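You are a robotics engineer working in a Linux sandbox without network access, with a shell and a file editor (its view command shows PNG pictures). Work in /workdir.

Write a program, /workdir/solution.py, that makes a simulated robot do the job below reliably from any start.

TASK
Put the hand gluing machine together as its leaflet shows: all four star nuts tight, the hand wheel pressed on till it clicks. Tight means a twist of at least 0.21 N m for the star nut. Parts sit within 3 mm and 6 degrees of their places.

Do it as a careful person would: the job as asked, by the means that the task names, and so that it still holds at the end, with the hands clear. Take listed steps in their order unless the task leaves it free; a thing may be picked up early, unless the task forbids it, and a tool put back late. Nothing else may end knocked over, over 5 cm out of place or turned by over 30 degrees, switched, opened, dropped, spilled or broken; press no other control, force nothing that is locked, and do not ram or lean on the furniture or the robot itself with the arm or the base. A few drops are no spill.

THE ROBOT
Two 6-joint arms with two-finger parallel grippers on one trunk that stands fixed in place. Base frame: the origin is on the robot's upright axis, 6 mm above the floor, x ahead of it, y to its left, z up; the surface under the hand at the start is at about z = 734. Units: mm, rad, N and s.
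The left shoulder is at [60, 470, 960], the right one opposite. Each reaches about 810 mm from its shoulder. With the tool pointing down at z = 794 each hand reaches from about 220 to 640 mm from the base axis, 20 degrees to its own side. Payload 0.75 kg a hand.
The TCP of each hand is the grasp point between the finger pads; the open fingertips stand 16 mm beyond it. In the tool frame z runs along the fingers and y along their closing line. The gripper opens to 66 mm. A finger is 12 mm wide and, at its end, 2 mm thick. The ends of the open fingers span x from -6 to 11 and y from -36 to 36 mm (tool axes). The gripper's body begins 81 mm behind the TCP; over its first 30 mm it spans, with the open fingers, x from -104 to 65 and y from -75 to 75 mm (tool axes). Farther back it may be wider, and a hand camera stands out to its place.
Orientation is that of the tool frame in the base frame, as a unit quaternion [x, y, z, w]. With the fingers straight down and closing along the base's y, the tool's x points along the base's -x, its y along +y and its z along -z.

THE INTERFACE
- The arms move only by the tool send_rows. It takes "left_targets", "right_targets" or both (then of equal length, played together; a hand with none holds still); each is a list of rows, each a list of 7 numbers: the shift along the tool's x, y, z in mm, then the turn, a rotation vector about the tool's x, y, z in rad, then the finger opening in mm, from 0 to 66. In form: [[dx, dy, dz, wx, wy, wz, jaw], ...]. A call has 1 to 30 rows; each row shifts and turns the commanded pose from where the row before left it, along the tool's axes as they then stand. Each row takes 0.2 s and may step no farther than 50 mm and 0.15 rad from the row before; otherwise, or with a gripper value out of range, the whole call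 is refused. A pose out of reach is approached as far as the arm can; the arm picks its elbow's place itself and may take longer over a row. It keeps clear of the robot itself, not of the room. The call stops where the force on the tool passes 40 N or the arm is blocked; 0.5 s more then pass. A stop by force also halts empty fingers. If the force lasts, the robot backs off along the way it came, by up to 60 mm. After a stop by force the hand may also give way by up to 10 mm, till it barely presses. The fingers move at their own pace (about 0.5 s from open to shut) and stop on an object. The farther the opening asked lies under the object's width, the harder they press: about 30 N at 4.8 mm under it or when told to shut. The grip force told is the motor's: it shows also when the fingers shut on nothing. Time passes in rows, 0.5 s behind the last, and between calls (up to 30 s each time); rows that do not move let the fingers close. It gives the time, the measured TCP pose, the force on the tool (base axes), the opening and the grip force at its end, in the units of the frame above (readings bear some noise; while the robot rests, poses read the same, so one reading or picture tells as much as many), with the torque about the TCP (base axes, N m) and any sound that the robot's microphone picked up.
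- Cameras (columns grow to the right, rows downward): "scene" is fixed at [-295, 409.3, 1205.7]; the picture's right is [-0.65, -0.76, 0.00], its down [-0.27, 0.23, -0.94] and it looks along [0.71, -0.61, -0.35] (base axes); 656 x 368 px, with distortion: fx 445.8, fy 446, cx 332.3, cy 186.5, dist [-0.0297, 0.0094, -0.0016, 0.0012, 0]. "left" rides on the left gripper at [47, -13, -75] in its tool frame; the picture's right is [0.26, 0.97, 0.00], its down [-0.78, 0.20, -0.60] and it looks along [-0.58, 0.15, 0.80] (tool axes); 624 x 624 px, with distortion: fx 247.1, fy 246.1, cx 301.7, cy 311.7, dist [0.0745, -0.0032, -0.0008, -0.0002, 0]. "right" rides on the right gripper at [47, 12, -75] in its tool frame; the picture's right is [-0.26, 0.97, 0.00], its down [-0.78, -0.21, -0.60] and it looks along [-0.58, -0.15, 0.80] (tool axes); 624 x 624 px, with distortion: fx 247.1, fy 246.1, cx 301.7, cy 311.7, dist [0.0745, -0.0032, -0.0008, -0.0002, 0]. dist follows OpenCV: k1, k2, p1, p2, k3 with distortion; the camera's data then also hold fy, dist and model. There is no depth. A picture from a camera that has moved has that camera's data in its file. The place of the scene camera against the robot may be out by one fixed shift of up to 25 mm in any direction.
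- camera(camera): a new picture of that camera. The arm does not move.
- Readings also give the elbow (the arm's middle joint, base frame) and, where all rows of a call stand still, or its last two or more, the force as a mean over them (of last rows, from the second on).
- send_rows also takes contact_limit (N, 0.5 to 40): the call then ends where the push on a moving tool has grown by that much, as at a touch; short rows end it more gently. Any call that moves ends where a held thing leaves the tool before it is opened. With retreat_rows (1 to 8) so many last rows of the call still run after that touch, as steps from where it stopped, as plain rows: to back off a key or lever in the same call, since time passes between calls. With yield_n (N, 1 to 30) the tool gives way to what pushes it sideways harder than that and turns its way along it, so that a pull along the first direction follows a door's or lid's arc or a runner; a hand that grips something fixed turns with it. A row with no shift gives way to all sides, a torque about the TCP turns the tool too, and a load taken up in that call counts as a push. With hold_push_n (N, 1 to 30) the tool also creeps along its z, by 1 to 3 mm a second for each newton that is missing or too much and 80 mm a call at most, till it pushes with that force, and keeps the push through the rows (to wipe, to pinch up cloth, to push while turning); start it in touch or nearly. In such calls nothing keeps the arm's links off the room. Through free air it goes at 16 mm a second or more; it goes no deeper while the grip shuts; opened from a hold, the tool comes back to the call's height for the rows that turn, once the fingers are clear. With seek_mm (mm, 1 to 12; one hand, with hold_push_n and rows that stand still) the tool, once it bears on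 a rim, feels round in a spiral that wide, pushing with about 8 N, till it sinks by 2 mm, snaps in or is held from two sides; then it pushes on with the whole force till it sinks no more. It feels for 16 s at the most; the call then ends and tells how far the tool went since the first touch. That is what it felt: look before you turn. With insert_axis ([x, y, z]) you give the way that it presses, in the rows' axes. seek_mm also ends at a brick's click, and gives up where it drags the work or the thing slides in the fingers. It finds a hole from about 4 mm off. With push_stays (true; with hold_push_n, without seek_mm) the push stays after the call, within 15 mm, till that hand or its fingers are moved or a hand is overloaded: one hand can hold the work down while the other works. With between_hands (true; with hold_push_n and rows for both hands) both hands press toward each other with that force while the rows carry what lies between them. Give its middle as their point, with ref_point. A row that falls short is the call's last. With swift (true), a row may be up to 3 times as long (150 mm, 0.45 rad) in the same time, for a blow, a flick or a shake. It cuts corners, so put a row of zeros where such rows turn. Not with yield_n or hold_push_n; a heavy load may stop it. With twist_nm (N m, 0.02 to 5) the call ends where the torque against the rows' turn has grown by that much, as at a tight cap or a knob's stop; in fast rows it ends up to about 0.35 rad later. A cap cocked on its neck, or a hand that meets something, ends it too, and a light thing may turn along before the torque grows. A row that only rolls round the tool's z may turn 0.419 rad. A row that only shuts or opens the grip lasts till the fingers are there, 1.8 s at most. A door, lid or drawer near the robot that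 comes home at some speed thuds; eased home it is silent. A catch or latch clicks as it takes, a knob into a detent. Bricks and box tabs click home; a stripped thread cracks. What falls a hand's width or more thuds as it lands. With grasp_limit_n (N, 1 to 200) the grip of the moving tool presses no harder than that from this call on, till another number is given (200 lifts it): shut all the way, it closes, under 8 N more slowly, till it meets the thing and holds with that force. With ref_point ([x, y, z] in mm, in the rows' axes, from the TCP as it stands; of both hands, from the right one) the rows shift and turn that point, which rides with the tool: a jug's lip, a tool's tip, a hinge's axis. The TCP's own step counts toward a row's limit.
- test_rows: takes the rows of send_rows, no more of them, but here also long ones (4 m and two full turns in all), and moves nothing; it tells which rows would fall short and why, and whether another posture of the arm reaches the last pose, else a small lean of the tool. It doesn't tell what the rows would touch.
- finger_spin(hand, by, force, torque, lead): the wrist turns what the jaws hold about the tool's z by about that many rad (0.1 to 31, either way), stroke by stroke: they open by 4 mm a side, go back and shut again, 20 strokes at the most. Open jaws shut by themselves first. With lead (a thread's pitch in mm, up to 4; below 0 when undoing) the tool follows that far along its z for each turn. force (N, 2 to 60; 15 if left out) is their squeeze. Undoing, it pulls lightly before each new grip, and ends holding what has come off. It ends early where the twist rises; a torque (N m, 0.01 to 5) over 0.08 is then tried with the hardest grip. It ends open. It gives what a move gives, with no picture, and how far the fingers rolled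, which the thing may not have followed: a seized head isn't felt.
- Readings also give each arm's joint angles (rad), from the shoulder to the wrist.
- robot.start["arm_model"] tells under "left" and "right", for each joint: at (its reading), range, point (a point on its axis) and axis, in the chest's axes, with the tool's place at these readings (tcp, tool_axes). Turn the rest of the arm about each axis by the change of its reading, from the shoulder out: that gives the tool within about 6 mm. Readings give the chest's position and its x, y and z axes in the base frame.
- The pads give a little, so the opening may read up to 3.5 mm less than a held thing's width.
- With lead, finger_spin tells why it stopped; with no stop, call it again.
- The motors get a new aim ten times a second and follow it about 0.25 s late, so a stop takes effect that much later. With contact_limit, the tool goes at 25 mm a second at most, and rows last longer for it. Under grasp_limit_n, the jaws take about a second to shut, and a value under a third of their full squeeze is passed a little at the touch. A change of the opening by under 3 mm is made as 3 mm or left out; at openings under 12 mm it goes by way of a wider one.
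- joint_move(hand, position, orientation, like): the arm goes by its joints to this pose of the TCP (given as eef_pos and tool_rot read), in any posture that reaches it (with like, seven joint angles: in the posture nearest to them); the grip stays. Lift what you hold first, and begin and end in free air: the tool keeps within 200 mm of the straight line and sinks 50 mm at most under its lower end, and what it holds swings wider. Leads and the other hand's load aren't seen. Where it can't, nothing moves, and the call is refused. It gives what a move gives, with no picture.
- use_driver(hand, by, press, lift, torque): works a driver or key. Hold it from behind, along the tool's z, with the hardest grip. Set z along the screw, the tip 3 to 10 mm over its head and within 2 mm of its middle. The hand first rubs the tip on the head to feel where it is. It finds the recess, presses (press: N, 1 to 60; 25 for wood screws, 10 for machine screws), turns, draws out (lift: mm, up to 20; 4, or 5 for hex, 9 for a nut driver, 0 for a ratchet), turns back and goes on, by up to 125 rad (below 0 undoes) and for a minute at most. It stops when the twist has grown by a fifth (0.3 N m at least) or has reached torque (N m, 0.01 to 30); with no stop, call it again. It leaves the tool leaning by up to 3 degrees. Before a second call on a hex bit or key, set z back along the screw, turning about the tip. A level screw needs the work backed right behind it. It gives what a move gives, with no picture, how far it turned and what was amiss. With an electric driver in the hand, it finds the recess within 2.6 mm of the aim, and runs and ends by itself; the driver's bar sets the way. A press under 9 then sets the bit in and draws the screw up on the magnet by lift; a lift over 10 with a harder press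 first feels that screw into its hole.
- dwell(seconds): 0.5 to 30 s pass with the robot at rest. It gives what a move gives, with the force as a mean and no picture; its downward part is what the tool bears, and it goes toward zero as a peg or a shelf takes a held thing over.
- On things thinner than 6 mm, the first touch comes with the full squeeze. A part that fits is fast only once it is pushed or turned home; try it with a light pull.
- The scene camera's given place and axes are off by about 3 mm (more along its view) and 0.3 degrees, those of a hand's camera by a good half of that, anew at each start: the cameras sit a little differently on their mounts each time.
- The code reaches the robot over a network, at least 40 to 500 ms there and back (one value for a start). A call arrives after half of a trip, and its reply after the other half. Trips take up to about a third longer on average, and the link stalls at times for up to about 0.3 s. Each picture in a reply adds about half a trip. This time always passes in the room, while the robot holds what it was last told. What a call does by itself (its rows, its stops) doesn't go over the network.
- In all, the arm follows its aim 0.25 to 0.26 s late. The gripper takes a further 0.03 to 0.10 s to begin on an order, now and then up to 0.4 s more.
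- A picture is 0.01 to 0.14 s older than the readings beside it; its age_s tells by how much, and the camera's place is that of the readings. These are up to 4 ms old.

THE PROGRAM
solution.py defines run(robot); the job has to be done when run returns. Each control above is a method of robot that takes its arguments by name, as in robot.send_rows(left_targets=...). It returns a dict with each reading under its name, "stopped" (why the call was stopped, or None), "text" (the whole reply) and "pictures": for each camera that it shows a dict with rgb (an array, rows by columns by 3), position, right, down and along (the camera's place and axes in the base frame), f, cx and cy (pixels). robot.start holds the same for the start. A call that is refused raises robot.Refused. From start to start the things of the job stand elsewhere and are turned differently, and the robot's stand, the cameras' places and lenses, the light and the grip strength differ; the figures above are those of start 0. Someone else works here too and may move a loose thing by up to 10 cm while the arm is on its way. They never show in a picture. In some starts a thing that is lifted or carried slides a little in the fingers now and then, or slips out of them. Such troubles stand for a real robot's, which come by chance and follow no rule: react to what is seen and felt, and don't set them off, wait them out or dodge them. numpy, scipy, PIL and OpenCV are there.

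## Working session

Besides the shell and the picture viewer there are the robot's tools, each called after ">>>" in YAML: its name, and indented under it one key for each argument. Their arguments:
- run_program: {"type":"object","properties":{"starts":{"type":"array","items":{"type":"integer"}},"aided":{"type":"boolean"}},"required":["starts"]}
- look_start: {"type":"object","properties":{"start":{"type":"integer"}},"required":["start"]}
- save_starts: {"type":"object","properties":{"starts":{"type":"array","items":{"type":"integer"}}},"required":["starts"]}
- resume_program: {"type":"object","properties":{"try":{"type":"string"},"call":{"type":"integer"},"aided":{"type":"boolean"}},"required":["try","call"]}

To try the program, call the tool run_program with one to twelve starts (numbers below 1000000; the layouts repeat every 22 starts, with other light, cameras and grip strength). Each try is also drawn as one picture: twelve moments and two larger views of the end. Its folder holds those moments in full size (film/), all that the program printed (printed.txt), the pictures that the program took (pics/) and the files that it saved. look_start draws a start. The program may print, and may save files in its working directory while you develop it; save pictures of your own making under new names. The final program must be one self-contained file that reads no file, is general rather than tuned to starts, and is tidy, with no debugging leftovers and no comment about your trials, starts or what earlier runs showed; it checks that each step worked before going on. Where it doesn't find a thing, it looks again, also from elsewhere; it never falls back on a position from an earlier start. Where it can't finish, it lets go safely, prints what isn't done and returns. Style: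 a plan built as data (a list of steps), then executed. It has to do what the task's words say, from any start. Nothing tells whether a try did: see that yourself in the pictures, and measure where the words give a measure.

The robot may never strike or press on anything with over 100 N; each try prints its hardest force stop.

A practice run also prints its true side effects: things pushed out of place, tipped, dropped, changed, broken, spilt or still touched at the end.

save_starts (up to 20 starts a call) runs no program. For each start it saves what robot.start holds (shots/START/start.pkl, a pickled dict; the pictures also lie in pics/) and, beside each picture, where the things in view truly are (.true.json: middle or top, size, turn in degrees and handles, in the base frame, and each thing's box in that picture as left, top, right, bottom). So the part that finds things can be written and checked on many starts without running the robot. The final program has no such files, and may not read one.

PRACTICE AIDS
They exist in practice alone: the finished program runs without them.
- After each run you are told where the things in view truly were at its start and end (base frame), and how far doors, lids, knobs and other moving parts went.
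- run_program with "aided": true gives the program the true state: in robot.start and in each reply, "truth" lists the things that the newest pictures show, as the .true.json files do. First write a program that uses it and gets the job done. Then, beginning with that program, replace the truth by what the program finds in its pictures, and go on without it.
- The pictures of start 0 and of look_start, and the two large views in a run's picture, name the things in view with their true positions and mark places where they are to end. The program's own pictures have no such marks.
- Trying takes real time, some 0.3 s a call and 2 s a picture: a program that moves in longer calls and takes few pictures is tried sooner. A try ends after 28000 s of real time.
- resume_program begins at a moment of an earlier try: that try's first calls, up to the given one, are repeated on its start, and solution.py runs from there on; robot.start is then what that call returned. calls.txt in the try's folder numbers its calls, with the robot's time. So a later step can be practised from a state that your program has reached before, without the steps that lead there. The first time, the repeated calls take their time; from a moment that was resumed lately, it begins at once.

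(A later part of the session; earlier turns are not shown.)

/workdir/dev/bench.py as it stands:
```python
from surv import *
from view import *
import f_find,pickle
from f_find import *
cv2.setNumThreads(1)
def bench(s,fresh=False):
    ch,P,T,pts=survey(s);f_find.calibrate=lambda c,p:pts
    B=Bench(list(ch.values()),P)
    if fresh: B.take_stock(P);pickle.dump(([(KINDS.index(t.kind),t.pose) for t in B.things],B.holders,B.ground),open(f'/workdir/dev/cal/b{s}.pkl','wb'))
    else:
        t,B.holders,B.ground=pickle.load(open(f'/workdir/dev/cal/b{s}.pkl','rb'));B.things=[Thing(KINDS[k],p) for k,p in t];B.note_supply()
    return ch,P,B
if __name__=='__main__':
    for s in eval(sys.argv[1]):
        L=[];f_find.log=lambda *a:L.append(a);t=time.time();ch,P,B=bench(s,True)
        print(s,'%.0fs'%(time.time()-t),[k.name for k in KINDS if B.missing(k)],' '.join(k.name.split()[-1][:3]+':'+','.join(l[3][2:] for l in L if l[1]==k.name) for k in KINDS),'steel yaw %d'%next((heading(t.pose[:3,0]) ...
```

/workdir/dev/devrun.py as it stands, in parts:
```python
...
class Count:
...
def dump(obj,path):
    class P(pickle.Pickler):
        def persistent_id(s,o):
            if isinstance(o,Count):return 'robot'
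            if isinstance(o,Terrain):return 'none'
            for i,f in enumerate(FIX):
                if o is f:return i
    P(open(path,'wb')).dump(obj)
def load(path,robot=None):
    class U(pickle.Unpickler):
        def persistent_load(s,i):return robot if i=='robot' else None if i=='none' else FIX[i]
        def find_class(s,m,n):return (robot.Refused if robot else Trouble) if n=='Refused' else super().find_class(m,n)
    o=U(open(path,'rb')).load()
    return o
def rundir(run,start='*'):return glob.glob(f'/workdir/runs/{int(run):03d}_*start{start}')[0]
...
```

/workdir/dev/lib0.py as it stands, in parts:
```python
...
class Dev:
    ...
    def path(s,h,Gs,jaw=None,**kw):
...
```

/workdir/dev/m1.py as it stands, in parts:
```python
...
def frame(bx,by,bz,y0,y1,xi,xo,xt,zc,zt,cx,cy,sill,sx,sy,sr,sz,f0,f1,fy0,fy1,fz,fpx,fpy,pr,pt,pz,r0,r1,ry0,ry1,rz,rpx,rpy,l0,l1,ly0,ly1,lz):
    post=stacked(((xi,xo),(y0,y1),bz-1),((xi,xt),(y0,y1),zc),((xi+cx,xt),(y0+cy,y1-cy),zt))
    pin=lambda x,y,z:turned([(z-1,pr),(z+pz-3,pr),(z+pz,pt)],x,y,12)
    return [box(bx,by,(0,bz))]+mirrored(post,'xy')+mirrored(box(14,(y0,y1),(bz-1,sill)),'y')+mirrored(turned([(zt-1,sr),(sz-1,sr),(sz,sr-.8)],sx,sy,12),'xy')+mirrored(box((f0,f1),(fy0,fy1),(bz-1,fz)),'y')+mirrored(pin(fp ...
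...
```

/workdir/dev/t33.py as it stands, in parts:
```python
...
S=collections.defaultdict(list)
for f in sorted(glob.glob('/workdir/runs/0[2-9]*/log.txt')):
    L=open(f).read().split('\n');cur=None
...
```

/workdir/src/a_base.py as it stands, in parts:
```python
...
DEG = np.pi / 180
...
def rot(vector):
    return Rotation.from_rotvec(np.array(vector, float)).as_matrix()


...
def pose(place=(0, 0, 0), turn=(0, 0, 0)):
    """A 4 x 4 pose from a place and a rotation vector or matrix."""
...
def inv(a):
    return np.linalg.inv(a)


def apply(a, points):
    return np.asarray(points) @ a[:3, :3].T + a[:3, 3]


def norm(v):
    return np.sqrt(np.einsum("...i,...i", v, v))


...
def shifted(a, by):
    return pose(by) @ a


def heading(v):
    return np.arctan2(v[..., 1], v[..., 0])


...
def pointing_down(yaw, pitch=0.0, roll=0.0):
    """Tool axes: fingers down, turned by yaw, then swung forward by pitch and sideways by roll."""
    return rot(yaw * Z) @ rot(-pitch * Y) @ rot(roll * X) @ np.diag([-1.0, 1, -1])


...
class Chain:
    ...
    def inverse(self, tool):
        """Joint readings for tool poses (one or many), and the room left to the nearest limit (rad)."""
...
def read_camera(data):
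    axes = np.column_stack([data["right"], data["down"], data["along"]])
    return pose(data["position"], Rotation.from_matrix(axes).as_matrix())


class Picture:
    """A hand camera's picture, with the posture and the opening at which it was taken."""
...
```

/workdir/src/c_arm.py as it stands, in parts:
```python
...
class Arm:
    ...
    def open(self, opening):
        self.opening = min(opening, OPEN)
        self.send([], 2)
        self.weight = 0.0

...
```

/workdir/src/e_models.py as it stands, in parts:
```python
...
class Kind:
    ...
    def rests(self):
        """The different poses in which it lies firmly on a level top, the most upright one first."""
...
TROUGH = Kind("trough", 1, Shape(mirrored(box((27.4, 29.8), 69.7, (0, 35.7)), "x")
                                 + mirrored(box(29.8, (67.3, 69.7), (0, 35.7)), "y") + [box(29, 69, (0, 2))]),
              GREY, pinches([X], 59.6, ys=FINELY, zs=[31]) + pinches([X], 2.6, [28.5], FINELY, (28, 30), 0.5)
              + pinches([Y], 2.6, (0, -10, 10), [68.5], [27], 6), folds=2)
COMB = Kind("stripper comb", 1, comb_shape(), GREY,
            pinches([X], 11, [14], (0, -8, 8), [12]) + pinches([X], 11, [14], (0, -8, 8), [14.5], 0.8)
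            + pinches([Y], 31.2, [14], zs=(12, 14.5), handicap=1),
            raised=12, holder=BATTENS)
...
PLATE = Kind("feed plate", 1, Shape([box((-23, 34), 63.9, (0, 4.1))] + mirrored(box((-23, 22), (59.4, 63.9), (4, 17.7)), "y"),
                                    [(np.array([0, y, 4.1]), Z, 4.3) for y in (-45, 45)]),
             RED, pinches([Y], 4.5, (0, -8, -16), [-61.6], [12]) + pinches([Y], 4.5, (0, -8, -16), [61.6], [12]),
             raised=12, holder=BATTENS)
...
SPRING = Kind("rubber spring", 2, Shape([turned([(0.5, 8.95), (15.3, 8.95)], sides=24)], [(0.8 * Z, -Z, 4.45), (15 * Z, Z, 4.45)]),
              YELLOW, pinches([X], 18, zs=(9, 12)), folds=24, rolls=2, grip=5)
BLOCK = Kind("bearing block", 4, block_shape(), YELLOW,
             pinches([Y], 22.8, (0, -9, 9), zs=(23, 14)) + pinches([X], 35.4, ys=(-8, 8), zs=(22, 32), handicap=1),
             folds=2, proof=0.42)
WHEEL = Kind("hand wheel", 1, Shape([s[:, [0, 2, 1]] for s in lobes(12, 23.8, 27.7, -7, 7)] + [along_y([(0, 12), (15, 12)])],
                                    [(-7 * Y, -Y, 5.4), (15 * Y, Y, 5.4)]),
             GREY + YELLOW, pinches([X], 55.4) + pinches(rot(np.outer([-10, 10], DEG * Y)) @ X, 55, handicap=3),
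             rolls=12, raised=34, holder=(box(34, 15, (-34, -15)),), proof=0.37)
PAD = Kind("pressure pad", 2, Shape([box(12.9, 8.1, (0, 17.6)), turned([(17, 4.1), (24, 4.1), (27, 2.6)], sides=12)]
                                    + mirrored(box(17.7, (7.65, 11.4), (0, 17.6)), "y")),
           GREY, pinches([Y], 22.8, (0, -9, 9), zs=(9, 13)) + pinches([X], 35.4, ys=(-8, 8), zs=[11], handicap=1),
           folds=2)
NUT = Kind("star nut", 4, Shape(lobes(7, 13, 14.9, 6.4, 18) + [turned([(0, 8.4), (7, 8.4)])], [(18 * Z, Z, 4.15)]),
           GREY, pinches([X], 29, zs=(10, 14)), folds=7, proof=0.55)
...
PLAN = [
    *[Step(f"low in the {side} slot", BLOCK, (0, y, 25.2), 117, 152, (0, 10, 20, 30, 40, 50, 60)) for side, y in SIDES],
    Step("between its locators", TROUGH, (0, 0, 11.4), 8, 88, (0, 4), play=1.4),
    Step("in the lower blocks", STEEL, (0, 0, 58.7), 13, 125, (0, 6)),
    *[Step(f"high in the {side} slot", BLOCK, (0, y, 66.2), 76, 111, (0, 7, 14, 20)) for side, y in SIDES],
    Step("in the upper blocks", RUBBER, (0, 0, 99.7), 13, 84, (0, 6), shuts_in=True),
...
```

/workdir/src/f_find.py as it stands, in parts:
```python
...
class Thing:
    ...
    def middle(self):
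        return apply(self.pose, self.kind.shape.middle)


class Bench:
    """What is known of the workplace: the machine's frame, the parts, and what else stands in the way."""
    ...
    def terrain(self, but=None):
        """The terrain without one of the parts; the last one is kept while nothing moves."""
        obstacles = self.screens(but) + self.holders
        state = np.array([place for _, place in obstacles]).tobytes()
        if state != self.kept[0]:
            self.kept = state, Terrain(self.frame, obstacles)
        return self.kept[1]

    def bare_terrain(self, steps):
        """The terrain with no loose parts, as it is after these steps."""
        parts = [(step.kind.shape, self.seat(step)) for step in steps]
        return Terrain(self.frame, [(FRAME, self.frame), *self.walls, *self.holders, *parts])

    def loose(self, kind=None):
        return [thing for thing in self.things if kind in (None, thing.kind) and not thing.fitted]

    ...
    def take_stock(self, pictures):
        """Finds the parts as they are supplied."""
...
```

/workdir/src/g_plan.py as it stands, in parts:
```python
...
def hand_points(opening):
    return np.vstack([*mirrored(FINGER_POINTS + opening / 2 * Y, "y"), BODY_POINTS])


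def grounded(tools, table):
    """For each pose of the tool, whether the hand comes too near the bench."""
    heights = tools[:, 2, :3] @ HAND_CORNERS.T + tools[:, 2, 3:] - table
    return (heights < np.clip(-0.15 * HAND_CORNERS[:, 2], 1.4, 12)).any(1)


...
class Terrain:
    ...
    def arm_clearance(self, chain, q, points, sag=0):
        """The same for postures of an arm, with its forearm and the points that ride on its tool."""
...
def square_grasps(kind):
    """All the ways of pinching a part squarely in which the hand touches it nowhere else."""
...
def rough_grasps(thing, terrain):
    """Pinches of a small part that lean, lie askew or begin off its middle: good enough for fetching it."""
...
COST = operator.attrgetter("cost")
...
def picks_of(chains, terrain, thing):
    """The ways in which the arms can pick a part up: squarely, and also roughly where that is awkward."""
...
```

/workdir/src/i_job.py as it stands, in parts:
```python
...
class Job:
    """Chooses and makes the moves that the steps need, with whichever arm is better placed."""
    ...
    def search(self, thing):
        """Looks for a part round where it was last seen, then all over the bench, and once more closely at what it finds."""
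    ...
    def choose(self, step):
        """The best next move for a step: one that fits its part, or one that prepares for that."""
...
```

```bash
cd /workdir/dev; cat > fp.py <<'E'
"""rebuild the job's bench from the pictures of a run of the built program"""
from an import *
import json,types
def rawpics(run,start):
    out=[]
    for f in sorted(glob.glob(rundir(run,start)+'/pics/*.png'),key=lambda f:int(os.path.basename(f).split('_')[0])):
        n,name=os.path.basename(f)[:-4].split('_')
        if int(n):out.append((int(n),name,f))
    return out
def camcalls(run,start):return [int(l.split()[0]) for l in open(rundir(run,start)+'/calls.txt') if l.split()[-1]=='camera']
def mkpic(J,r,width=66):
    n,name,f=r;d=json.load(open(f[:-4]+'.json'));d['rgb']=cv2.imread(f)[...,::-1];w=J.w[name]
    p=Picture(d,w.chain,w.nominal.inverse(read_camera(d)@inv(w.chain.mount))[0],width);p.id=n;return p
def rebuilt(run,start,n=24,fresh=False):
    c=f'/workdir/dev/cal/j{run}_{start}.pkl'
    if os.path.exists(c) and not fresh:J=load(c);J.bench.kept=None,None;return J
    R=Count.__new__(Count);R.start=pickle.load(open(f'/workdir/shots/{start}/start.pkl','rb'));R.Refused=Trouble
    J=Job(R);J.w={w.name:w for w in J.workers.values()};P=[mkpic(J,r) for r in rawpics(run,start)[:n]]
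    J.bench=B=Bench(list(J.workers),P)
    for w in J.w.values():w.bench=B
    B.take_stock(P);dump(J,c);return J
def dry(J,first=0,v=False):
    B=J.bench;out=[];nm=lambda k:k.name.split()[-1][:3]
    for i,st in enumerate(PLAN):
        if i<first:continue
        J.steps=PLAN[i:];J.failed=[]
        if not B.loose(st.kind):out.append(nm(st.kind)+':missing');continue
        o=nm(st.kind)+':'
        for J.tries in range(8):
            m=J.choose(st);fin=m.step
            if not np.isfinite(m.cost):o+='X';break
            k=m.thing.kind
            o+=('('+nm(k)+')')*(k is not st.kind)+'%.0f%s'%(m.cost,J.workers[m.chain].name[0])+'~'*m.grasp.rough
            m.thing.pose=m.target
            if fin:m.thing.fitted=True;break
            o+='>'
        if m.cost>4.5 or '>' in o:out.append(o)
    return ' '.join(out)
if __name__=='__main__':
    J=rebuilt(int(sys.argv[1]),int(sys.argv[2]));B=J.bench
    print(B.frame[:3,3],heading(B.frame[:3,0])/DEG)
    for t in B.things:print(t.kind.name,t.middle,apply(inv(B.frame),t.middle),['%.1f'%min(map(COST,picks_of(J.workers,B.bare_terrain(PLAN[:n]),t))) for n in (0,5,6,12)] if t.kind.shape.radius<50 else '')
    print(dry(J))
E
OMP_NUM_THREADS=1 PYTHONPATH=.:$PYTHONPATH python fp.py 36 304
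```

```text
[ 493.1 -185.7  738.1] 9.253782947481708
trough [ 309.3 -151.8  754.9] [-176.    63.1   16.8] 
stripper comb [ 560.4 -514.2  758.7] [  13.6 -335.    20.7] 
rubber roller [ 641.  -397.9  764.5] [ 111.9 -233.2   26.4] 
feed plate [289.7 116.2 759.4] [-152.2  330.6   21.3] 
steel roller [ 627.9 -326.5  764.8] [ 110.5 -160.7   26.7] 
bridge bar [502.2 102.  743.8] [ 55.3 282.5   5.7] ['0.8', '0.8', '0.8', '0.8']
bridge bar [479.2 183.1 743. ] [ 45.6 366.3   4.9] ['0.4', '0.4', '0.4', '0.4']
rubber spring [295.3  57.2 747. ] [-156.1  271.6    8.9] ['0.3', '0.3', '0.3', '0.3']
rubber spring [573.7 -79.1 746.8] [96.7 92.3  8.7] ['inf', 'inf', 'inf', 'inf']
bearing block [493.9  38.2 758.3] [ 36.8 220.9  20.2] ['0.9', '0.9', '0.9', '0.9']
bearing block [494.6 -11.6 758.7] [ 29.5 171.6  20.7] ['1.7', '1.7', '1.7', '1.7']
bearing block [560.4  -0.4 758.6] [ 96.3 172.   20.5] ['2.6', '2.6', '2.6', '2.6']
bearing block [568.7  55.8 758.6] [113.5 226.2  20.5] ['2.0', '2.0', '2.0', '2.0']
hand wheel [ 445.7 -328.1  772.1] [ -69.6 -133.    34. ] ['0.9', '0.9', '1.0', '1.0']
pressure pad [416.9  11.2 752.2] [-43.5 206.6  14.1] ['0.4', '0.4', '0.4', '0.4']
pressure pad [ 593.5 -177.5  751.7] [100.5  -8.   13.6] ['8.7', '8.7', '8.7', '9.6']
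star nut [ 380.5 -437.5  747.1] [-151.6 -230.4    9. ] ['0.1', '0.1', '0.1', '0.1']
star nut [347.8  -3.  747.5] [-114.   203.7    9.5] ['0.1', '0.1', '0.1', '0.1']
star nut [ 342.9 -325.8  747.3] [-170.7 -114.1    9.2] ['0.1', '0.1', '0.1', '0.1']
star nut [440.2 -47.4 747.2] [-29.9 145.    9.2] ['0.8', '0.8', '0.8', '0.8']
blo:5r rol:5r blo:4l>1r blo:5l>1r pad:12r~>3r spr:X bar:2l>2r bar:2l>1r
```

```bash
cd /workdir/dev; sed -n 120,187p ../src/a_base.py; grep -n "BODY\b" -B14 -A22 ../src/b_geom.py | sed -n 1,75p; cat > /tmp/e.py <<'E'
from fp import *
J=rebuilt(36,304);B=J.bench
t=[t for t in B.things if t.kind is SPRING][1];T=B.bare_terrain([])
print(apply(inv(B.frame),B.walls[0][0].corners))
for name,w in J.w.items():
    c=w.chain;print(name,c.upper,c.fore,c.hand,norm((t.middle-c.shoulder)[:2]),norm(t.middle-c.shoulder))
    for G,O in ((square_grasps(SPRING),t.pose@SPRING.turns),(rough_grasps(t,T),t.pose[None])):
        tools=(O[:,None]@G.tools).reshape(-1,4,4);wd=np.tile(G.widths,len(O));ok=tools[:,2,2]<0.05;tools,wd=tools[ok],wd[ok]
        q,room=c.inverse(tools);tilt=np.degrees(np.arccos(-tools[:,2,2]))
        g=grounded(tools,B.table);r=room>=0
        cl=np.zeros(len(q));
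        if r.any():cl[r]=T.arm_clearance(c,q[r],hand_points(29))
        print('  n',len(tools),'reach',r.sum(),'tilts',sorted(set(tilt[r].round())),'notgrounded',(r&~g).sum(),'clear',(r&(cl>0)).sum(),'all',(r&~g&(cl>0)).sum(),'max tilt not grounded',tilt[~g].max())
E
OMP_NUM_THREADS=1 PYTHONPATH=.:$PYTHONPATH python /tmp/e.py
```

```text
    def correct(self, errors):
        """Takes the six joints' offsets, then shift and turn of the camera, then those of the arm's foot."""
        self.errors, self.offset = errors, errors[:6]
        self.camera = shifted(self.mount, errors[6:9]) @ pose(turn=errors[9:12])
        self.foot = pose(self.shoulder + errors[12:15], errors[15:])

    def links(self, q):
        """Elbow, wrist and tool pose for joint readings q (one set or many)."""
        q = (q + self.offset)[..., None]
        waist = self.foot[:3, :3] @ rot(self.sign * q[..., 0, :] * Z)
        elbow = self.foot[:3, 3] + self.upper * (waist @ rot((q[..., 1, :] + self.crank) * Y))[..., 2]
        axes = waist @ rot((q[..., 1, :] + q[..., 2, :]) * Y)
        wrist = elbow + self.fore * axes[..., 2]
        axes = axes @ rot(self.sign * q[..., 3, :] * Z) @ rot(q[..., 4, :] * Y) @ rot(self.sign * q[..., 5, :] * Z)
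        tool = np.zeros(axes.shape[:-2] + (4, 4))
        tool[..., :3, :3], tool[..., :3, 3], tool[..., 3, 3] = axes, wrist + self.hand * axes[..., 2], 1
        return elbow, wrist, tool

    def forward(self, q):
        return self.links(q)[2]

    def moment(self, q, weight):
        """About how hard the arm and a weight in its hand bear on the shoulder (N m)."""
        elbow, wrist, tool = self.links(q)
        return [12, 17.6, 4 + weight] @ norm((np.array([elbow, wrist, tool[..., :3, 3]]) - self.shoulder)[..., :2]) / 1000

    def slopes(self, q, point):
        """The pose of a point of the tool, and how it shifts and turns with each joint."""
        place, *moved = self.forward(q + 1e-5 * np.eye(7, 6, -1)) @ pose(point)
        return place, difference(np.array(moved), place).T * 1e5

    def leaning(self, tool):
        """The tool's pose, leaned as far as it takes to bring the wrist within the arm's reach."""
        reach, longest = tool[:3, 3] - self.foot[:3, 3], 0.984 * (self.upper + self.fore)
        allowed = np.arccos(np.clip((reach @ reach + self.hand ** 2 - longest ** 2) / (2 * norm(reach) * self.hand), -1, 1))
        lean = max(np.arccos(tool[:3, 2] @ unit(reach)) - allowed, 0)
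        return pose(tool[:3, 3], rot(lean * unit(np.cross(tool[:3, 2], reach))) @ tool[:3, :3])

    def inverse(self, tool):
        """Joint readings for tool poses (one or many), and the room left to the nearest limit (rad)."""
        tool = inv(self.foot) @ tool
        reach = tool[..., :3, 3] - self.hand * tool[..., :3, 2]
        cosine = (norm(reach) ** 2 - self.upper ** 2 - self.fore ** 2) / (2 * self.upper * self.fore)
        bend = np.arccos(np.clip(cosine, -1, 1))
        lean = np.arctan2(norm(reach[..., :2]), reach[..., 2])
        lean = lean - np.arctan2(self.fore * np.sin(bend), self.upper + self.fore * np.cos(bend))
        waist = heading(reach)
        arm = rot(waist[..., None] * Z) @ rot((lean + bend)[..., None] * Y)
        w = np.swapaxes(arm, -1, -2) @ tool[..., :3, :3]
        q = np.stack([self.sign * waist, lean - self.crank, bend + self.crank,
                      self.sign * np.arctan2(w[..., 1, 2], w[..., 0, 2]), np.arccos(np.clip(w[..., 2, 2], -1, 1)),
                      self.sign * np.arctan2(w[..., 2, 1], -w[..., 2, 0])], -1) - self.offset
        room = (np.minimum(q - self.range[:, 0], self.range[:, 1] - q) - [0.08, 0.025, 0.08, 0.08, 0.08, 0.15]).min(-1)
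        flexion = q[..., 4] + min(self.offset[4], 0)
        return q, np.min([room, bend - 0.36, flexion - 0.13, 1.75 - abs(q[..., 3]), 1.9 - abs(waist)], axis=0)


def read_tool(reply, name):
    return pose(reply[name + "_eef_pos"], Rotation.from_quat(reply[name + "_tool_rot"]).as_matrix())


# ---------------------------------------------------------------- pictures

def read_camera(data):
    axes = np.column_stack([data["right"], data["down"], data["along"]])
    return pose(data["position"], Rotation.from_matrix(axes).as_matrix())


105-
106-def lobes(count, inner, outer, low, high):
107-    """The solids of a star-shaped knob."""
108-    half = np.pi / count
109-    lobe = np.array([(r * np.cos(a), r * np.sin(a), z) for z in (low, high)
110-                     for a, r in ((0, -1), (-half, inner), (-half / 5, outer), (half / 5, outer), (half, inner))])
111-    return [lobe @ rot(2 * half * k * Z).T for k in range(count)]
112-
113-
114-def finger_solids(opening):
115-    finger = stacked(((-0.5, 9.5), (0, 2), 16), ((-21, 23), (5, 26), -35), ((-28, 29), (7, 29), -52), (20, (7, 30), -78))
116-    return mirrored(finger + opening / 2 * Y, "y")
117-
118-
119:BODY = [np.vstack([box(16, 75, (-97, -76)), box((-38, 22), 20, (-97, -84))]), box((-38, 17), 17, (-133, -96)),
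120-        stacked(((-104, -92), 24, -96), ((-116, -37), 24, -117), ((-78, -37), 24, -137)),
121-        stacked(((47,), 26, -69), ((47, 65), 26, -78), ((20, 55), 26, -92))]
122-WRIST = [box((-36, 12), 26, (-168, -133)), box((-20, 15), 27, (-212, -168))]
123-FOREARM = [box(20, 30, (-440, -195))]
124-
125-
126-@functools.cache
127-def hand_shape(opening, with_body=True):
128:    return Shape(finger_solids(opening) + (BODY if with_body else []), step=8.0)
129-
130-
131-# ---------------------------------------------------------------- fitting models to pictures
132-
133-def in_sight(picture, points, screens):
134-    """Which points show in the picture, behind neither its own fingers nor a (shape, pose) of screens."""
135-    seen = picture.inside(picture.project(points))
136-    for shape, place in [(hand_shape(round(picture.opening - 2.5), False), picture.tool), *screens]:
137-        local, eye = apply(inv(place), points), apply(inv(place), picture.eye)
138-        near = seen & (norm(np.cross(unit(local - eye), shape.middle - eye)) < shape.radius)
139-        if near.any():
140-            seen[near] = ~shape.hides(eye, local[near])
141-    return seen
142-
143-
144-def free_view(picture, margin):
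145-    """A mask of the pixels that lie at least `margin` pixels from the hand's own fingers."""
146-    mask = np.ones(picture.rgb.shape[:2], np.uint8)
147-    mask[-35:] = 0
148-    for finger in finger_solids(picture.opening):
149-        points = np.concatenate([np.linspace(a, b, 12) for a, b in itertools.combinations(finger, 2)])
150-        pixels = picture.project(apply(picture.tool, points))
[[145.3 -65.    0. ]
 [186.  370.4   0. ]
 [460.6 -94.4   0. ]
 [501.2 341.    0. ]
 [302.9 -79.7 275. ]
 [343.6 355.7 275. ]]
left 305.7978744203432 300.067742351623 199.72052974093575 751.8988679418383 781.5416192212913
  n 10944 reach 0 tilts [] notgrounded 0 clear 0 all 0 max tilt not grounded 50.059496848127196
  n 49336 reach 0 tilts [] notgrounded 0 clear 0 all 0 max tilt not grounded nan
right 305.8191949502189 300.009383186593 199.71304414083724 645.541634418709 679.8377723624939
  n 10944 reach 1382 tilts [np.float64(20.0), np.float64(30.0), np.float64(40.0), np.float64(50.0), np.float64(60.0)] notgrounded 584 clear 0 all 0 max tilt not grounded 50.059496848127196
  n 49336 reach 9594 tilts [np.float64(11.0), np.float64(14.0), np.float64(17.0), np.float64(18.0), np.float64(19.0), np.float64(21.0), np.float64(23.0), np.float64(27.0), np.float64(28.0), np.float64(29.0), np.float64(33.0), np.float64(35.0), np.float64(36.0), np.float64(39.0), np.float64(42.0), np.float64(43.0), np.float64(45.0), np.float64(49.0), np.float64(50.0), np.float64(51.0), np.float64(56.0), np.float64(58.0), np.float64(63.0), np.float64(64.0)] notgrounded 5047 clear 6 all 6 max tilt not grounded nan/tmp/e.py:9: RuntimeWarning: invalid value encountered in arccos
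  q,room=c.inverse(tools);tilt=np.degrees(np.arccos(-tools[:,2,2]))
```

```bash
cd /workdir/dev; cat > /tmp/e.py <<'E'
from fp import *
def probe(J,t,top,w):
  B=J.bench;T=B.bare_terrain([]);rng=np.random.default_rng(0)
  for name,wk in J.w.items():
    c=wk.chain;N=400000
    yaw,lean,tilt,shift,depth=rng.uniform([0,-35,-66,-20,4],[360,35,66,20,9],(N,5)).T
    tools=np.tile(np.eye(4),(N,1,1));tools[:,:3,:3]=axes=rot(np.outer(yaw*DEG,Z))@rot(np.outer(lean*DEG,X))@rot(np.outer(tilt*DEG,Y))@pointing_down(0)
    over=4*np.cos(tilt*DEG)+5*abs(np.sin(tilt*DEG))
    tools[:,:3,3]=np.r_[t.middle[:2],B.table+top]+np.outer(over-depth,Z)-axes@[4,0,12]+axes[...,1]*shift[:,None]
    q,room=c.inverse(tools);op=np.minimum(3*np.ceil((w+2*abs(shift)+8)/3),66)
    for rm in (0,-0.05):
      ok=(room>=rm)&(q[:,1]<c.range[1,1]-0.005)&~grounded(tools,B.table+abs(tools[:,2,1:2])*(op[:,None]-40)/2);cl=np.zeros(N)
      for o in np.unique(op[ok]):
        s=ok&(op==o);cl[s]=T.arm_clearance(c,q[s],hand_points(o))
      print(name,rm,ok.sum(),{m:int((cl==m).sum()) for m in (1,2,3,5,8,13)})
      for i in np.argsort(-cl+abs(lean)/30+abs(shift)/30)[:4]:
        if cl[i]:print('   cl',cl[i],'yaw %.0f lean %.0f tilt %.0f shift %.0f depth %.0f'%(yaw[i],lean[i],tilt[i],shift[i],depth[i]),'slide',inv(B.frame)[:3,:3]@axes[i,:,1]*shift[i],q[i],'room %.2f'%room[i],'lift room %.2f'%c.inverse(shifted(tools[i],45*Z))[1])
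J=rebuilt(36,304);probe(J,[t for t in J.bench.things if t.kind is SPRING][1],16,18)
J=job(35,123,60);t=max(J.bench.loose(NUT),key=lambda t:t.middle[0]);print(t.middle,apply(inv(J.bench.frame),t.middle));probe(J,t,18,30)
E
OMP_NUM_THREADS=1 PYTHONPATH=.:$PYTHONPATH python /tmp/e.py
```

```text
left 0 0 {1: 0, 2: 0, 3: 0, 5: 0, 8: 0, 13: 0}
left -0.05 0 {1: 0, 2: 0, 3: 0, 5: 0, 8: 0, 13: 0}
right 0 45690 {1: 3, 2: 2, 3: 0, 5: 0, 8: 0, 13: 0}
   cl 2.0 yaw 85 lean 1 tilt -35 shift -14 depth 5 slide [13.1 -3.2 -0.3] [ 0.5  1.2  0.7  0.6  1.1 -1.3] room 0.00 lift room 0.09
   cl 2.0 yaw 42 lean -5 tilt -15 shift -19 depth 4 slide [ 10.2 -16.2   1.6] [ 0.6  1.2  0.6 -0.   1.1 -0.1] room 0.02 lift room 0.01
   cl 1.0 yaw 86 lean -1 tilt -35 shift -9 depth 5 slide [ 8.8 -2.   0.2] [ 0.5  1.1  0.8  0.6  1.  -1.4] room 0.06 lift room 0.14
   cl 1.0 yaw 82 lean 3 tilt -37 shift -16 depth 4 slide [14.9 -4.6 -0.7] [ 0.5  1.2  0.7  0.7  1.  -1.3] room 0.03 lift room 0.11
right -0.05 48756 {1: 5, 2: 2, 3: 1, 5: 0, 8: 0, 13: 0}
   cl 3.0 yaw 215 lean -26 tilt 15 shift 2 depth 4 slide [ 0.9 -1.8 -1. ] [0.5 1.2 0.6 0.5 1.2 2.9] room -0.00 lift room -0.01
   cl 2.0 yaw 85 lean 1 tilt -35 shift -14 depth 5 slide [13.1 -3.2 -0.3] [ 0.5  1.2  0.7  0.6  1.1 -1.3] room 0.00 lift room 0.09
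   cl 2.0 yaw 42 lean -5 tilt -15 shift -19 depth 4 slide [ 10.2 -16.2   1.6] [ 0.6  1.2  0.6 -0.   1.1 -0.1] room 0.02 lift room 0.01
   cl 1.0 yaw 96 lean -1 tilt -31 shift 2 depth 4 slide [-1.9  0.1 -0. ] [ 0.5  1.2  0.6  0.6  1.2 -1.4] room -0.02 lift room 0.03
[607.  -35.2 743. ] [111.6  84.2   8.8]
left 0 0 {1: 0, 2: 0, 3: 0, 5: 0, 8: 0, 13: 0}
left -0.05 50 {1: 0, 2: 0, 3: 0, 5: 0, 8: 0, 13: 0}
right 0 12238 {1: 0, 2: 0, 3: 0, 5: 0, 8: 0, 13: 0}
right -0.05 14164 {1: 0, 2: 0, 3: 0, 5: 0, 8: 0, 13: 0}
```

```bash
cd /workdir/dev; ls -t | head -30; ls cal | tr '\n' ' '; ls ../shots | wc -l; python - <<'E'
import json
d=json.load(open('/workdir/shots/304/pics/000_scene.true.json'))
print(type(d), len(d)); 
for x in (d if isinstance(d,list) else d.get('things',d))[:3]: print(x)
print([x.get('name') for x in d])
for c in ('left','right'):print([x.get('name') for x in json.load(open(f'/workdir/shots/304/pics/000_{c}.true.json'))])
E
cat surv.py
```

```text
cal
fp.py
t33.py
t32.py
t31.py
t30.py
rs.py
x.py
t29.py
t28.py
__pycache__
t27.py
devrun.py
t26.py
t16.py
t25.py
bench.py
inh.py
t24.py
t22.py
t23.py
view.py
t21.py
t20.py
l.sh
mon.sh
build.py
stub.py
sub.py
e.py
0.pkl 1.pkl 10.pkl 11.pkl 12.pkl 13.pkl 14.pkl 15.pkl 16.pkl 17.pkl 18.pkl 19.pkl 2.pkl 20.pkl 21.pkl 3.pkl 4.pkl 5.pkl 6.pkl 7.pkl 8.pkl 9.pkl b0.pkl b1.pkl b10.pkl b11.pkl b12.pkl b13.pkl b14.pkl b15.pkl b16.pkl b17.pkl b18.pkl b19.pkl b2.pkl b20.pkl b21.pkl b3.pkl b4.pkl b5.pkl b6.pkl b7.pkl b8.pkl b9.pkl det0.pkl det1.pkl det10.pkl det11.pkl det12.pkl det13.pkl det14.pkl det15.pkl det16.pkl det17.pkl det18.pkl det19.pkl det2.pkl det20.pkl det21.pkl det3.pkl det4.pkl det5.pkl det6.pkl det7.pkl det8.pkl det9.pkl gt0.pkl gt1.pkl gt10.pkl gt11.pkl gt12.pkl gt13.pkl gt14.pkl gt15.pkl gt16.pkl gt17.pkl gt18.pkl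 gt19.pkl gt2.pkl gt20.pkl gt21.pkl gt3.pkl gt4.pkl gt5.pkl gt6.pkl gt7.pkl gt8.pkl gt9.pkl j36_304.pkl 152
<class 'dict'> 2
{'name': 'small glue trough', 'centre': [306.0, -152.0, 755.0], 'size': [140.0, 60.0, 36.0], 'yaw': -84.0, 'tilt': 0, 'foot_top_z': [737.0, 773.0], 'box': [334, 253, 408, 299]}
{'name': 'steel glue roller', 'centre': [623.0, -329.0, 764.0], 'size': [40.0, 40.0, 222.0], 'yaw': 110.0, 'tilt': 90, 'foot_top_z': [741.0, 787.0], 'box': [295, 198, 375, 221]}
{'name': 'rubber top roller', 'centre': [636.0, -401.0, 764.0], 'size': [40.0, 40.0, 196.0], 'yaw': 110.0, 'tilt': 90, 'foot_top_z': [741.0, 786.0], 'box': [319, 192, 388, 213]}
import sys,glob,time;sys.path[:0]=['/workdir/src']
from d_calib import *
from rec import *
from mont import mont
np.set_printoptions(suppress=True,precision=1,linewidth=220)
def raw(s):
    R=records(11 if s in(2,18) else 12 if s<11 else 13,s);st=R[0][2]
    ch={h:Chain(st,h) for h in('left','right')};P=[];T={}
    for n,k,r,t in R:
        if n=='camera':
            h=k['camera'];c=ch[h];d=r['pictures'][h];P.append(Picture(d,c,c.inverse(read_camera(d)@inv(c.mount))[0],66));P[-1].id=len(P)-1;P[-1].read=last
            for x in r['truth']:T[tuple(x['centre'])]=x
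        else:last=r
    return ch,P,list(T.values())
def survey(s):
    ch,P,T=raw(s);e,pts=pickle.load(open(f'/workdir/dev/cal/{s}.pkl','rb'))
    for c,x in zip(ch.values(),e):c.correct(x)
    for p in P:p.place()
    return ch,P,T,pts
if __name__=='__main__':
    m=np.r_[[1e3]*6,1,1,1,[1e3]*3,1,1,1,[1e3]*3]
    for s in eval(sys.argv[1]):
        ch,P,T=raw(s);t=time.time();pts=calibrate(list(ch.values()),P)
        pickle.dump(([c.errors for c in ch.values()],pts),open(f'/workdir/dev/cal/{s}.pkl','wb'))
        n,med,cnt=calibrate.info
        print(s,'%.0fs'%(time.time()-t),n,'%.2f'%med,np.sort(cnt)[:4],' '.join('%.1f'%v for v in ch['left'].errors*m),'|',' '.join('%.1f'%v for v in ch['right'].errors*m))Traceback (most recent call last):
  File "<stdin>", line 5, in <module>
AttributeError: 'str' object has no attribute 'get'
```

```bash
cd /workdir/dev; cat t30.py | head -40; cat > /tmp/e.py <<'E'
import json,glob,numpy as np
np.set_printoptions(suppress=True,precision=0,linewidth=200)
def things(s):
    out={}
    for c in('scene','left','right'):
        d=json.load(open(f'/workdir/shots/{s}/pics/000_{c}.true.json'))
        for x in d['things']:out[tuple(x['centre'])]=x['name']
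    return out
print(list(json.load(open('/workdir/shots/304/pics/000_scene.true.json'))))
for s in (18,106,128,304):
    T=things(s);print(s,len(T),[(n.split()[-1],int(c[0]),int(c[1])) for c,n in T.items()])
E
python /tmp/e.py
```

```text
# sweep ranges of nut grasps
from an import *
from i_job import *
for s,n in eval(sys.argv[1]):
    J=job(26,s,n);B=J.bench;st=J.steps[0];nut=[t for t in B.loose(NUT) if B.sits(t,st,False)][0];T=B.terrain(nut);G=square_grasps(NUT)
    print(s,st.where,nut.pose[:3,3])
    for w in J.workers.values():
        c=w.chain;out=[]
        for g in G.tools:
            if g[2,2]>-.3:continue
            tools=np.array([pose(B.seat(st)[:3,3]+2*Z,a*DEG*Z)@g for a in range(0,360,4)]);q,cost=ease(c,tools,B.table)
            r=np.isfinite(cost)
            if not r.any():continue
            f=r&(T.arm_clearance(c,q,hand_points(42))>0)
            run=np.cumprod([np.roll(f,k) for k in range(90)],0).sum(0).max()*4
            out.append((run,r.sum()*4,round(np.degrees(np.arccos(-g[2,2]))*np.sign(g[2,0])),apply(g,hand_points(42))[:,2].min().round(1)))
        print(' ',w.name,' '.join('%d/%d@%d,z%.0f'%o for o in sorted(set(out),reverse=True)[:12]))
['time_s', 'things']
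18 16 [('trough', 225, -161), ('roller', 326, -511), ('roller', 284, -571), ('block', 455, -195), ('block', 509, -234), ('pad', 416, -124), ('spring', 463, -299), ('bar', 541, -121), ('block', 490, -159), ('block', 555, -200), ('pad', 407, -382), ('spring', 363, -5), ('bar', 582, -47), ('plate', 401, 41), ('comb', 145, -595), ('nut', 391, -182)]
106 16 [('trough', 274, 45), ('roller', 592, -131), ('roller', 605, -203), ('block', 459, 184), ('block', 525, 194), ('pad', 382, 207), ('bar', 468, 297), ('block', 459, 234), ('block', 534, 251), ('pad', 558, 17), ('spring', 260, 253), ('bar', 445, 379), ('plate', 255, 312), ('comb', 523, -319), ('nut', 405, 148), ('nut', 313, 192)]
128 16 [('trough', 274, 45), ('roller', 592, -131), ('roller', 605, -203), ('block', 459, 184), ('block', 525, 194), ('pad', 382, 207), ('spring', 538, 116), ('bar', 468, 297), ('block', 459, 234), ('block', 534, 251), ('pad', 558, 17), ('spring', 260, 253), ('bar', 445, 379), ('plate', 255, 312), ('comb', 523, -319), ('nut', 405, 148)]
304 16 [('trough', 306, -152), ('roller', 623, -329), ('roller', 636, -401), ('block', 491, -14), ('block', 557, -3), ('pad', 413, 9), ('spring', 570, -82), ('bar', 499, 100), ('block', 490, 36), ('block', 565, 53), ('pad', 589, -180), ('spring', 292, 56), ('bar', 476, 181), ('plate', 287, 115), ('comb', 555, -516), ('nut', 436, -50)]
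```

```bash
cd /workdir/dev; cat > t34.py <<'E'
# distinct (layout, stand) combinations among saved starts and runs
import json,glob,os,re,collections,numpy as np
def things(s):
    out={}
    for c in('scene','left','right'):
        for x in json.load(open(f'/workdir/shots/{s}/pics/000_{c}.true.json'))['things']:out.setdefault(x['name'],x)
    return out
ran={int(re.search(r'start(\d+)$',d)[1]) for d in glob.glob('/workdir/runs/0*start*') if int(os.path.basename(d)[:3])>=22}
G=collections.defaultdict(lambda:collections.defaultdict(list))
for s in sorted(int(f) for f in os.listdir('/workdir/shots')):
    T=things(s);a=T.get('small glue trough');b=T.get('feed plate')
    key=(round(np.hypot(*(np.array(a['centre'])-b['centre'])[:2])/4)*4 if a and b else None,*(np.round(np.array((a or b)['centre'][:2])/5)*5).astype(int).tolist())
    k=next((k for k in G[s%22] if abs(k[1]-key[1])<=10 and abs(k[2]-key[2])<=10),key);G[s%22][k].append(s)
if __name__=='__main__':
  for l in sorted(G):print(l,' | '.join('%s(%d,%d): %s'%(*k,' '.join(str(s)+'*'*(s in ran) for s in v)) for k,v in G[l].items()))
E
python t34.py
```

```text
0 292(255,-155): 0* 22 44* 132 176 | 292(300,-210): 110 154 198 308*
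1 316(355,-75): 1* 23 111 155 199 | 316(310,-135): 133 177 309*
2 252(270,-255): 2 178 | 252(270,-355): 112 134 156 200
3 400(255,-190): 3* 113 157 179 201 | 400(245,-240): 135
4 360(300,-215): 4* 114 158 | 360(205,-705): 48* 136 180 202
5 316(285,-200): 5* 115 137 159 181 203
6 256(335,-130): 6* 116 138 160 182 204
7 256(280,-155): 7* 139 161 | 256(330,-150): 117 | 256(340,-250): 183 205
8 368(325,-280): 8* 140 162 184 206 | 368(310,-480): 118*
9 380(260,-265): 9* 119 141 163 185 207
10 288(280,-335): 10* 120 142 164 186 208
11 244(260,-150): 11* 143 165 187 | 244(315,-105): 121 209
12 304(330,-110): 12* 100 144 166 210 | 304(370,-50): 122* 188
13 320(390,-100): 13* 101 145 167 189 211 | 320(395,-150): 123*
14 284(315,-280): 14* 102 146 190 212 | 284(330,-180): 124 168 300*
15 240(370,-180): 15* 125 147 | 240(315,-30): 103* | 240(320,-130): 169 191 213 301*
16 364(630,-170): 16* 104 126 148 170 192 214
17 304(260,-220): 17* 105 127 149 171 193 | 304(250,-575): 215*
18 268(225,-160): 18* 150 216 | 268(275,45): 106* 128 172 194 | 268(305,-150): 304*
19 364(270,-210): 19* 107 129 151 173 195 305* | 364(270,-410): 217*
20 416(295,-305): 20* 108 130 152 174 196 218
21 340(355,-350): 21* 175 | 340(325,-150): 109 131 153 307* | 340(310,-50): 197*
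```

```bash
cd /workdir/dev; cat > /tmp/e.py <<'E'
from bench import *
from i_job import *
ch,P,B=bench(18)
print(B.frame[:3,3],heading(B.frame[:3,0])/DEG,B.table)
T=B.terrain();img=cv2.applyColorMap(np.clip(T.maps[0].astype(int)*2,0,255).astype(np.uint8),cv2.COLORMAP_TURBO)
B.walls=B.walls[:1];B.kept=None,None;T2=B.terrain();img=cv2.applyColorMap(np.clip(T2.maps[0].astype(int)*3,0,255).astype(np.uint8),cv2.COLORMAP_TURBO)
px=lambda p:(int(p[1]-T.corner[1]),int(p[0]-T.corner[0]))
cv2.rectangle(img,px((0,-606)),px((172,606)),(255,255,255),1)
for y in(-470,470):cv2.circle(img,px((60,y)),106,(255,255,255),1)
cv2.imwrite('/tmp/a.png',img[:750,300:1300][::-1,::-1])
for t in B.things:
    if t.middle[0]<300:print(t.kind.name,t.middle,heading(t.pose[:3,0])/DEG)
E
rm -f /tmp/a.png; OMP_NUM_THREADS=1 PYTHONPATH=.:$PYTHONPATH python /tmp/e.py; ls -d ../runs/*start18
```

```text
[ 335.3 -315.6  743. ] -35.60494779379116 742.9839098391627
trough [ 229.3 -162.2  758.5] 141.42922466694986
rubber roller [ 290.5 -570.6  770.8] 65.5418176208243
hand wheel [ 260.2 -420.6  777.1] -38.12412148782146
../runs/011_start18
../runs/026_start18
```

View /tmp/a.png

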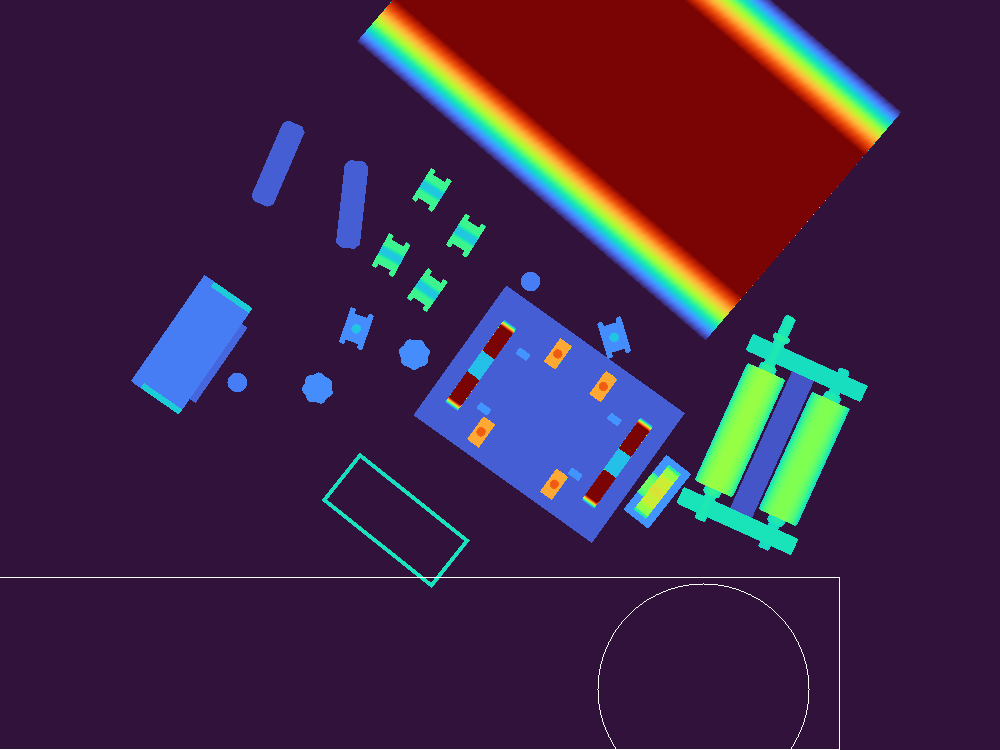

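```bash
cd /workdir/dev; grep -E "SEARCH (stripper|feed|trough)" ../runs/0[23]*/log.txt | sed 's/  */ /g; s/..\/runs\///; s/\/log.txt//' | awk '$(NF-1)>0.45' | cut -c1-150; cat > /tmp/e.py <<'E'
from fp import *
for k in (TROUGH,COMB,PLATE,WHEEL,PAD,BLOCK,NUT):
    print(k.name,[(r[2,:3].round(2).tolist(),round(r[2,3])) for r in k.rests])
J=rebuilt(36,304);B=J.bench
for k in (TROUGH,COMB,PLATE,WHEEL):
  t=B.loose(k)[0];n=next(i for i,s in enumerate(PLAN) if s.kind is k);J.steps=PLAN[n:];old=t.pose
  for r in k.rests[k is not WHEEL:]:
    t.pose=pose((330,-560,B.table),0.4*Z)@r;o=''
    for J.tries in range(5):
        m=J.choose(PLAN[n])
        if not np.isfinite(m.cost):o+='X';break
        o+='%s %.0f%s z%s '%(m.thing.kind.name[:3],m.cost,'~'*m.grasp.rough,m.target[2,:3]);m.thing.pose=m.target
        if m.step:break
    print(k.name,r[2,:3],o)
  t.pose=old
E
OMP_NUM_THREADS=1 PYTHONPATH=.:$PYTHONPATH python /tmp/e.py
```

```text
026_start13:1837 SEARCH stripper comb [ 556.4 -153.2 942.7] [642.1 -85.4 757.3] [3.4 0.1 9.4] 0.67 0.39
026_start18: 148 SEARCH trough [ 231.5 -156.6 763.2] [ 229.8 -161.1 760.9] [-0. -0. 10.] 0.58 0.45
026_start18: 184 SEARCH trough [ 233.1 -156. 763.2] [ 229.3 -161.4 760.5] [ 0. 0. 10.] 0.64 0.46
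026_start18: 212 SEARCH trough [ 232.3 -152.6 763.2] [ 229.4 -161.8 760.8] [-0.1 0.1 10. ] 0.63 0.44
026_start18: 242 SEARCH trough [ 233.4 -157.1 763.2] [ 229.9 -162. 760.7] [ 0.2 0. 10. ] 0.62 0.47
026_start18: 280 SEARCH trough [ 233.4 -158.6 763.2] [ 229.8 -161.9 760.4] [-0.2 -0.1 10. ] 0.61 0.43
026_start18: 315 SEARCH trough [ 232. -155.4 763.2] [ 230. -161.6 761. ] [-0.1 0. 10. ] 0.60 0.43
026_start18: 353 SEARCH trough [ 233.5 -156.8 763.2] [ 230. -162.2 760.5] [ 0.1 0. 10. ] 0.64 0.45
026_start18: 379 SEARCH trough [ 233.6 -158.2 763.2] [ 230. -161.9 760.9] [ 0. 0. 10.] 0.61 0.44
026_start18: 418 SEARCH trough [ 234.5 -154.5 763.2] [ 230.2 -162.2 760.7] [-0.1 -0. 10. ] 0.59 0.42
026_start21: 146 SEARCH trough [ 415.8 -335.5 793.3] [ 325.2 -414.9 767.6] [-0. 0.1 10. ] 0.68 0.42
026_start21:1050 SEARCH stripper comb [ 638.5 -649.5 795.8] [ 622.9 -665.6 770.4] [-0.6 0. 10. ] 0.73 0.56
026_start29: 166 SEARCH trough [ 308.7 -327.2 758.2] [ 310.3 -341.9 758.6] [-0.1 -0. 10. ] 0.65 0.53
027_start44: 936 SEARCH stripper comb [ 517.5 -293.7 760.5] [ 537.7 -289.6 745.1] [ 3.4 0. -9.4] 0.69 0.53
027_start55: 869 SEARCH stripper comb [ 527.8 -528.4 766.1] [ 516.9 -560.1 761.8] [2.9 0. 9.6] 0.72 0.60
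027_start55: 899 SEARCH stripper comb [ 572.3 -512.6 766.1] [ 552.6 -527.6 764.7] [ 0.1 0.3 10. ] 0.78 0.60
027_start57:1727 SEARCH stripper comb [292.9 -88.9 758.6] [281.1 -79.5 747.7] [ 0.1 0. 10. ] 0.69 0.55
027_start57:1808 SEARCH feed plate [286.1 -27.6 758.6] [278. -25.7 747.7] [-0. -0. 10.] 0.75 0.60
035_start106: 191 SEARCH trough [276. 44.8 751.6] [283.2 63.6 749.5] [-0.1 0. 10. ] 0.66 0.51
035_start48: 186 SEARCH trough [ 206.6 -708.1 756.7] [ 217.1 -716. 754.8] [ 0. 0. 10.] 0.69 0.53
035_start48: 264 SEARCH trough [ 260.4 -845.1 756.7] [ 278.2 -844. 770.3] [-0. 2.3 9.7] 0.75 0.55
035_start48: 592 SEARCH trough [ 167.5 -763. 756.7] [ 178.2 -768.6 754.7] [-0.1 -0. 10. ] 0.71 0.54
trough [([0.0, 0.0, 1.0], 0), ([1.0, 0.0, 0.0], 30), ([0.0, 1.0, -0.0], 70), ([-0.0, -0.0, -1.0], 36)]
stripper comb [([0.0, 0.0, 1.0], 0), ([-0.97, 0.0, -0.24], 23), ([0.31, 0.0, -0.95], 14)]
feed plate [([0.0, 0.0, 1.0], 0), ([1.0, 0.0, 0.0], 23), ([-0.0, -0.0, -1.0], 18)]
hand wheel [([-0.71, 0.0, 0.71], 27), ([0.0, -1.0, -0.0], 15), ([0.0, 1.0, -0.0], 7)]
pressure pad [([0.0, 0.0, 1.0], 0), ([1.0, 0.0, 0.0], 18), ([0.0, 1.0, -0.0], 11), ([0.0, -0.73, -0.68], 20), ([0.53, 0.0, -0.85], 24), ([-0.0, -0.0, -1.0], 27)]
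bearing block [([0.0, 0.0, 1.0], 0), ([1.0, 0.0, 0.0], 18), ([0.0, 1.0, -0.0], 11), ([-0.0, -0.0, -1.0], 41)]
star nut [([0.0, 0.0, 1.0], 0), ([0.76, 0.0, 0.66], 6), ([-0.9, -0.43, 0.0], 14), ([0.0, 0.0, -1.0], 18)]
trough [1. 0. 0.] tro 11 z[0. 0. 1.] tro 3 z[0. 0. 1.] 
trough [ 0.  1. -0.] tro 5 z[0. 0. 1.] tro 3 z[0. 0. 1.] 
trough [-0. -0. -1.] tro 12 z[ 0.  1. -0.] tro 5 z[0. 0. 1.] tro 3 z[0. 0. 1.] 
stripper comb [-1.   0.  -0.2] str 88 z[-1.   0.  -0.2] str 88 z[-1.   0.  -0.2] str 88 z[-1.   0.  -0.2] str 88 z[-1.   0.  -0.2] str 88 z[-1.   0.  -0.2] 
stripper comb [ 0.3  0.  -1. ] str 102 z[ 0.3  0.  -1. ] str 102 z[ 0.3  0.  -1. ] str 102 z[ 0.3  0.  -1. ] str 102 z[ 0.3  0.  -1. ] str 102 z[ 0.3  0.  -1. ] 
feed plate [1. 0. 0.] fee 6 z[0. 0. 1.] fee 2 z[0. 0. 1.] 
feed plate [-0. -0. -1.] fee 101 z[-0. -0. -1.] fee 101 z[-0. -0. -1.] fee 101 z[-0. -0. -1.] fee 101 z[-0. -0. -1.] fee 101 z[-0. -0. -1.] 
hand wheel [-0.7  0.   0.7] han 1 z[0. 0. 1.] 
hand wheel [ 0. -1. -0.] han 2 z[0. 0. 1.] 
hand wheel [ 0.  1. -0.] han 4 z[-0.3  0.  -1. ] han 1 z[0. 0. 1.] 
```

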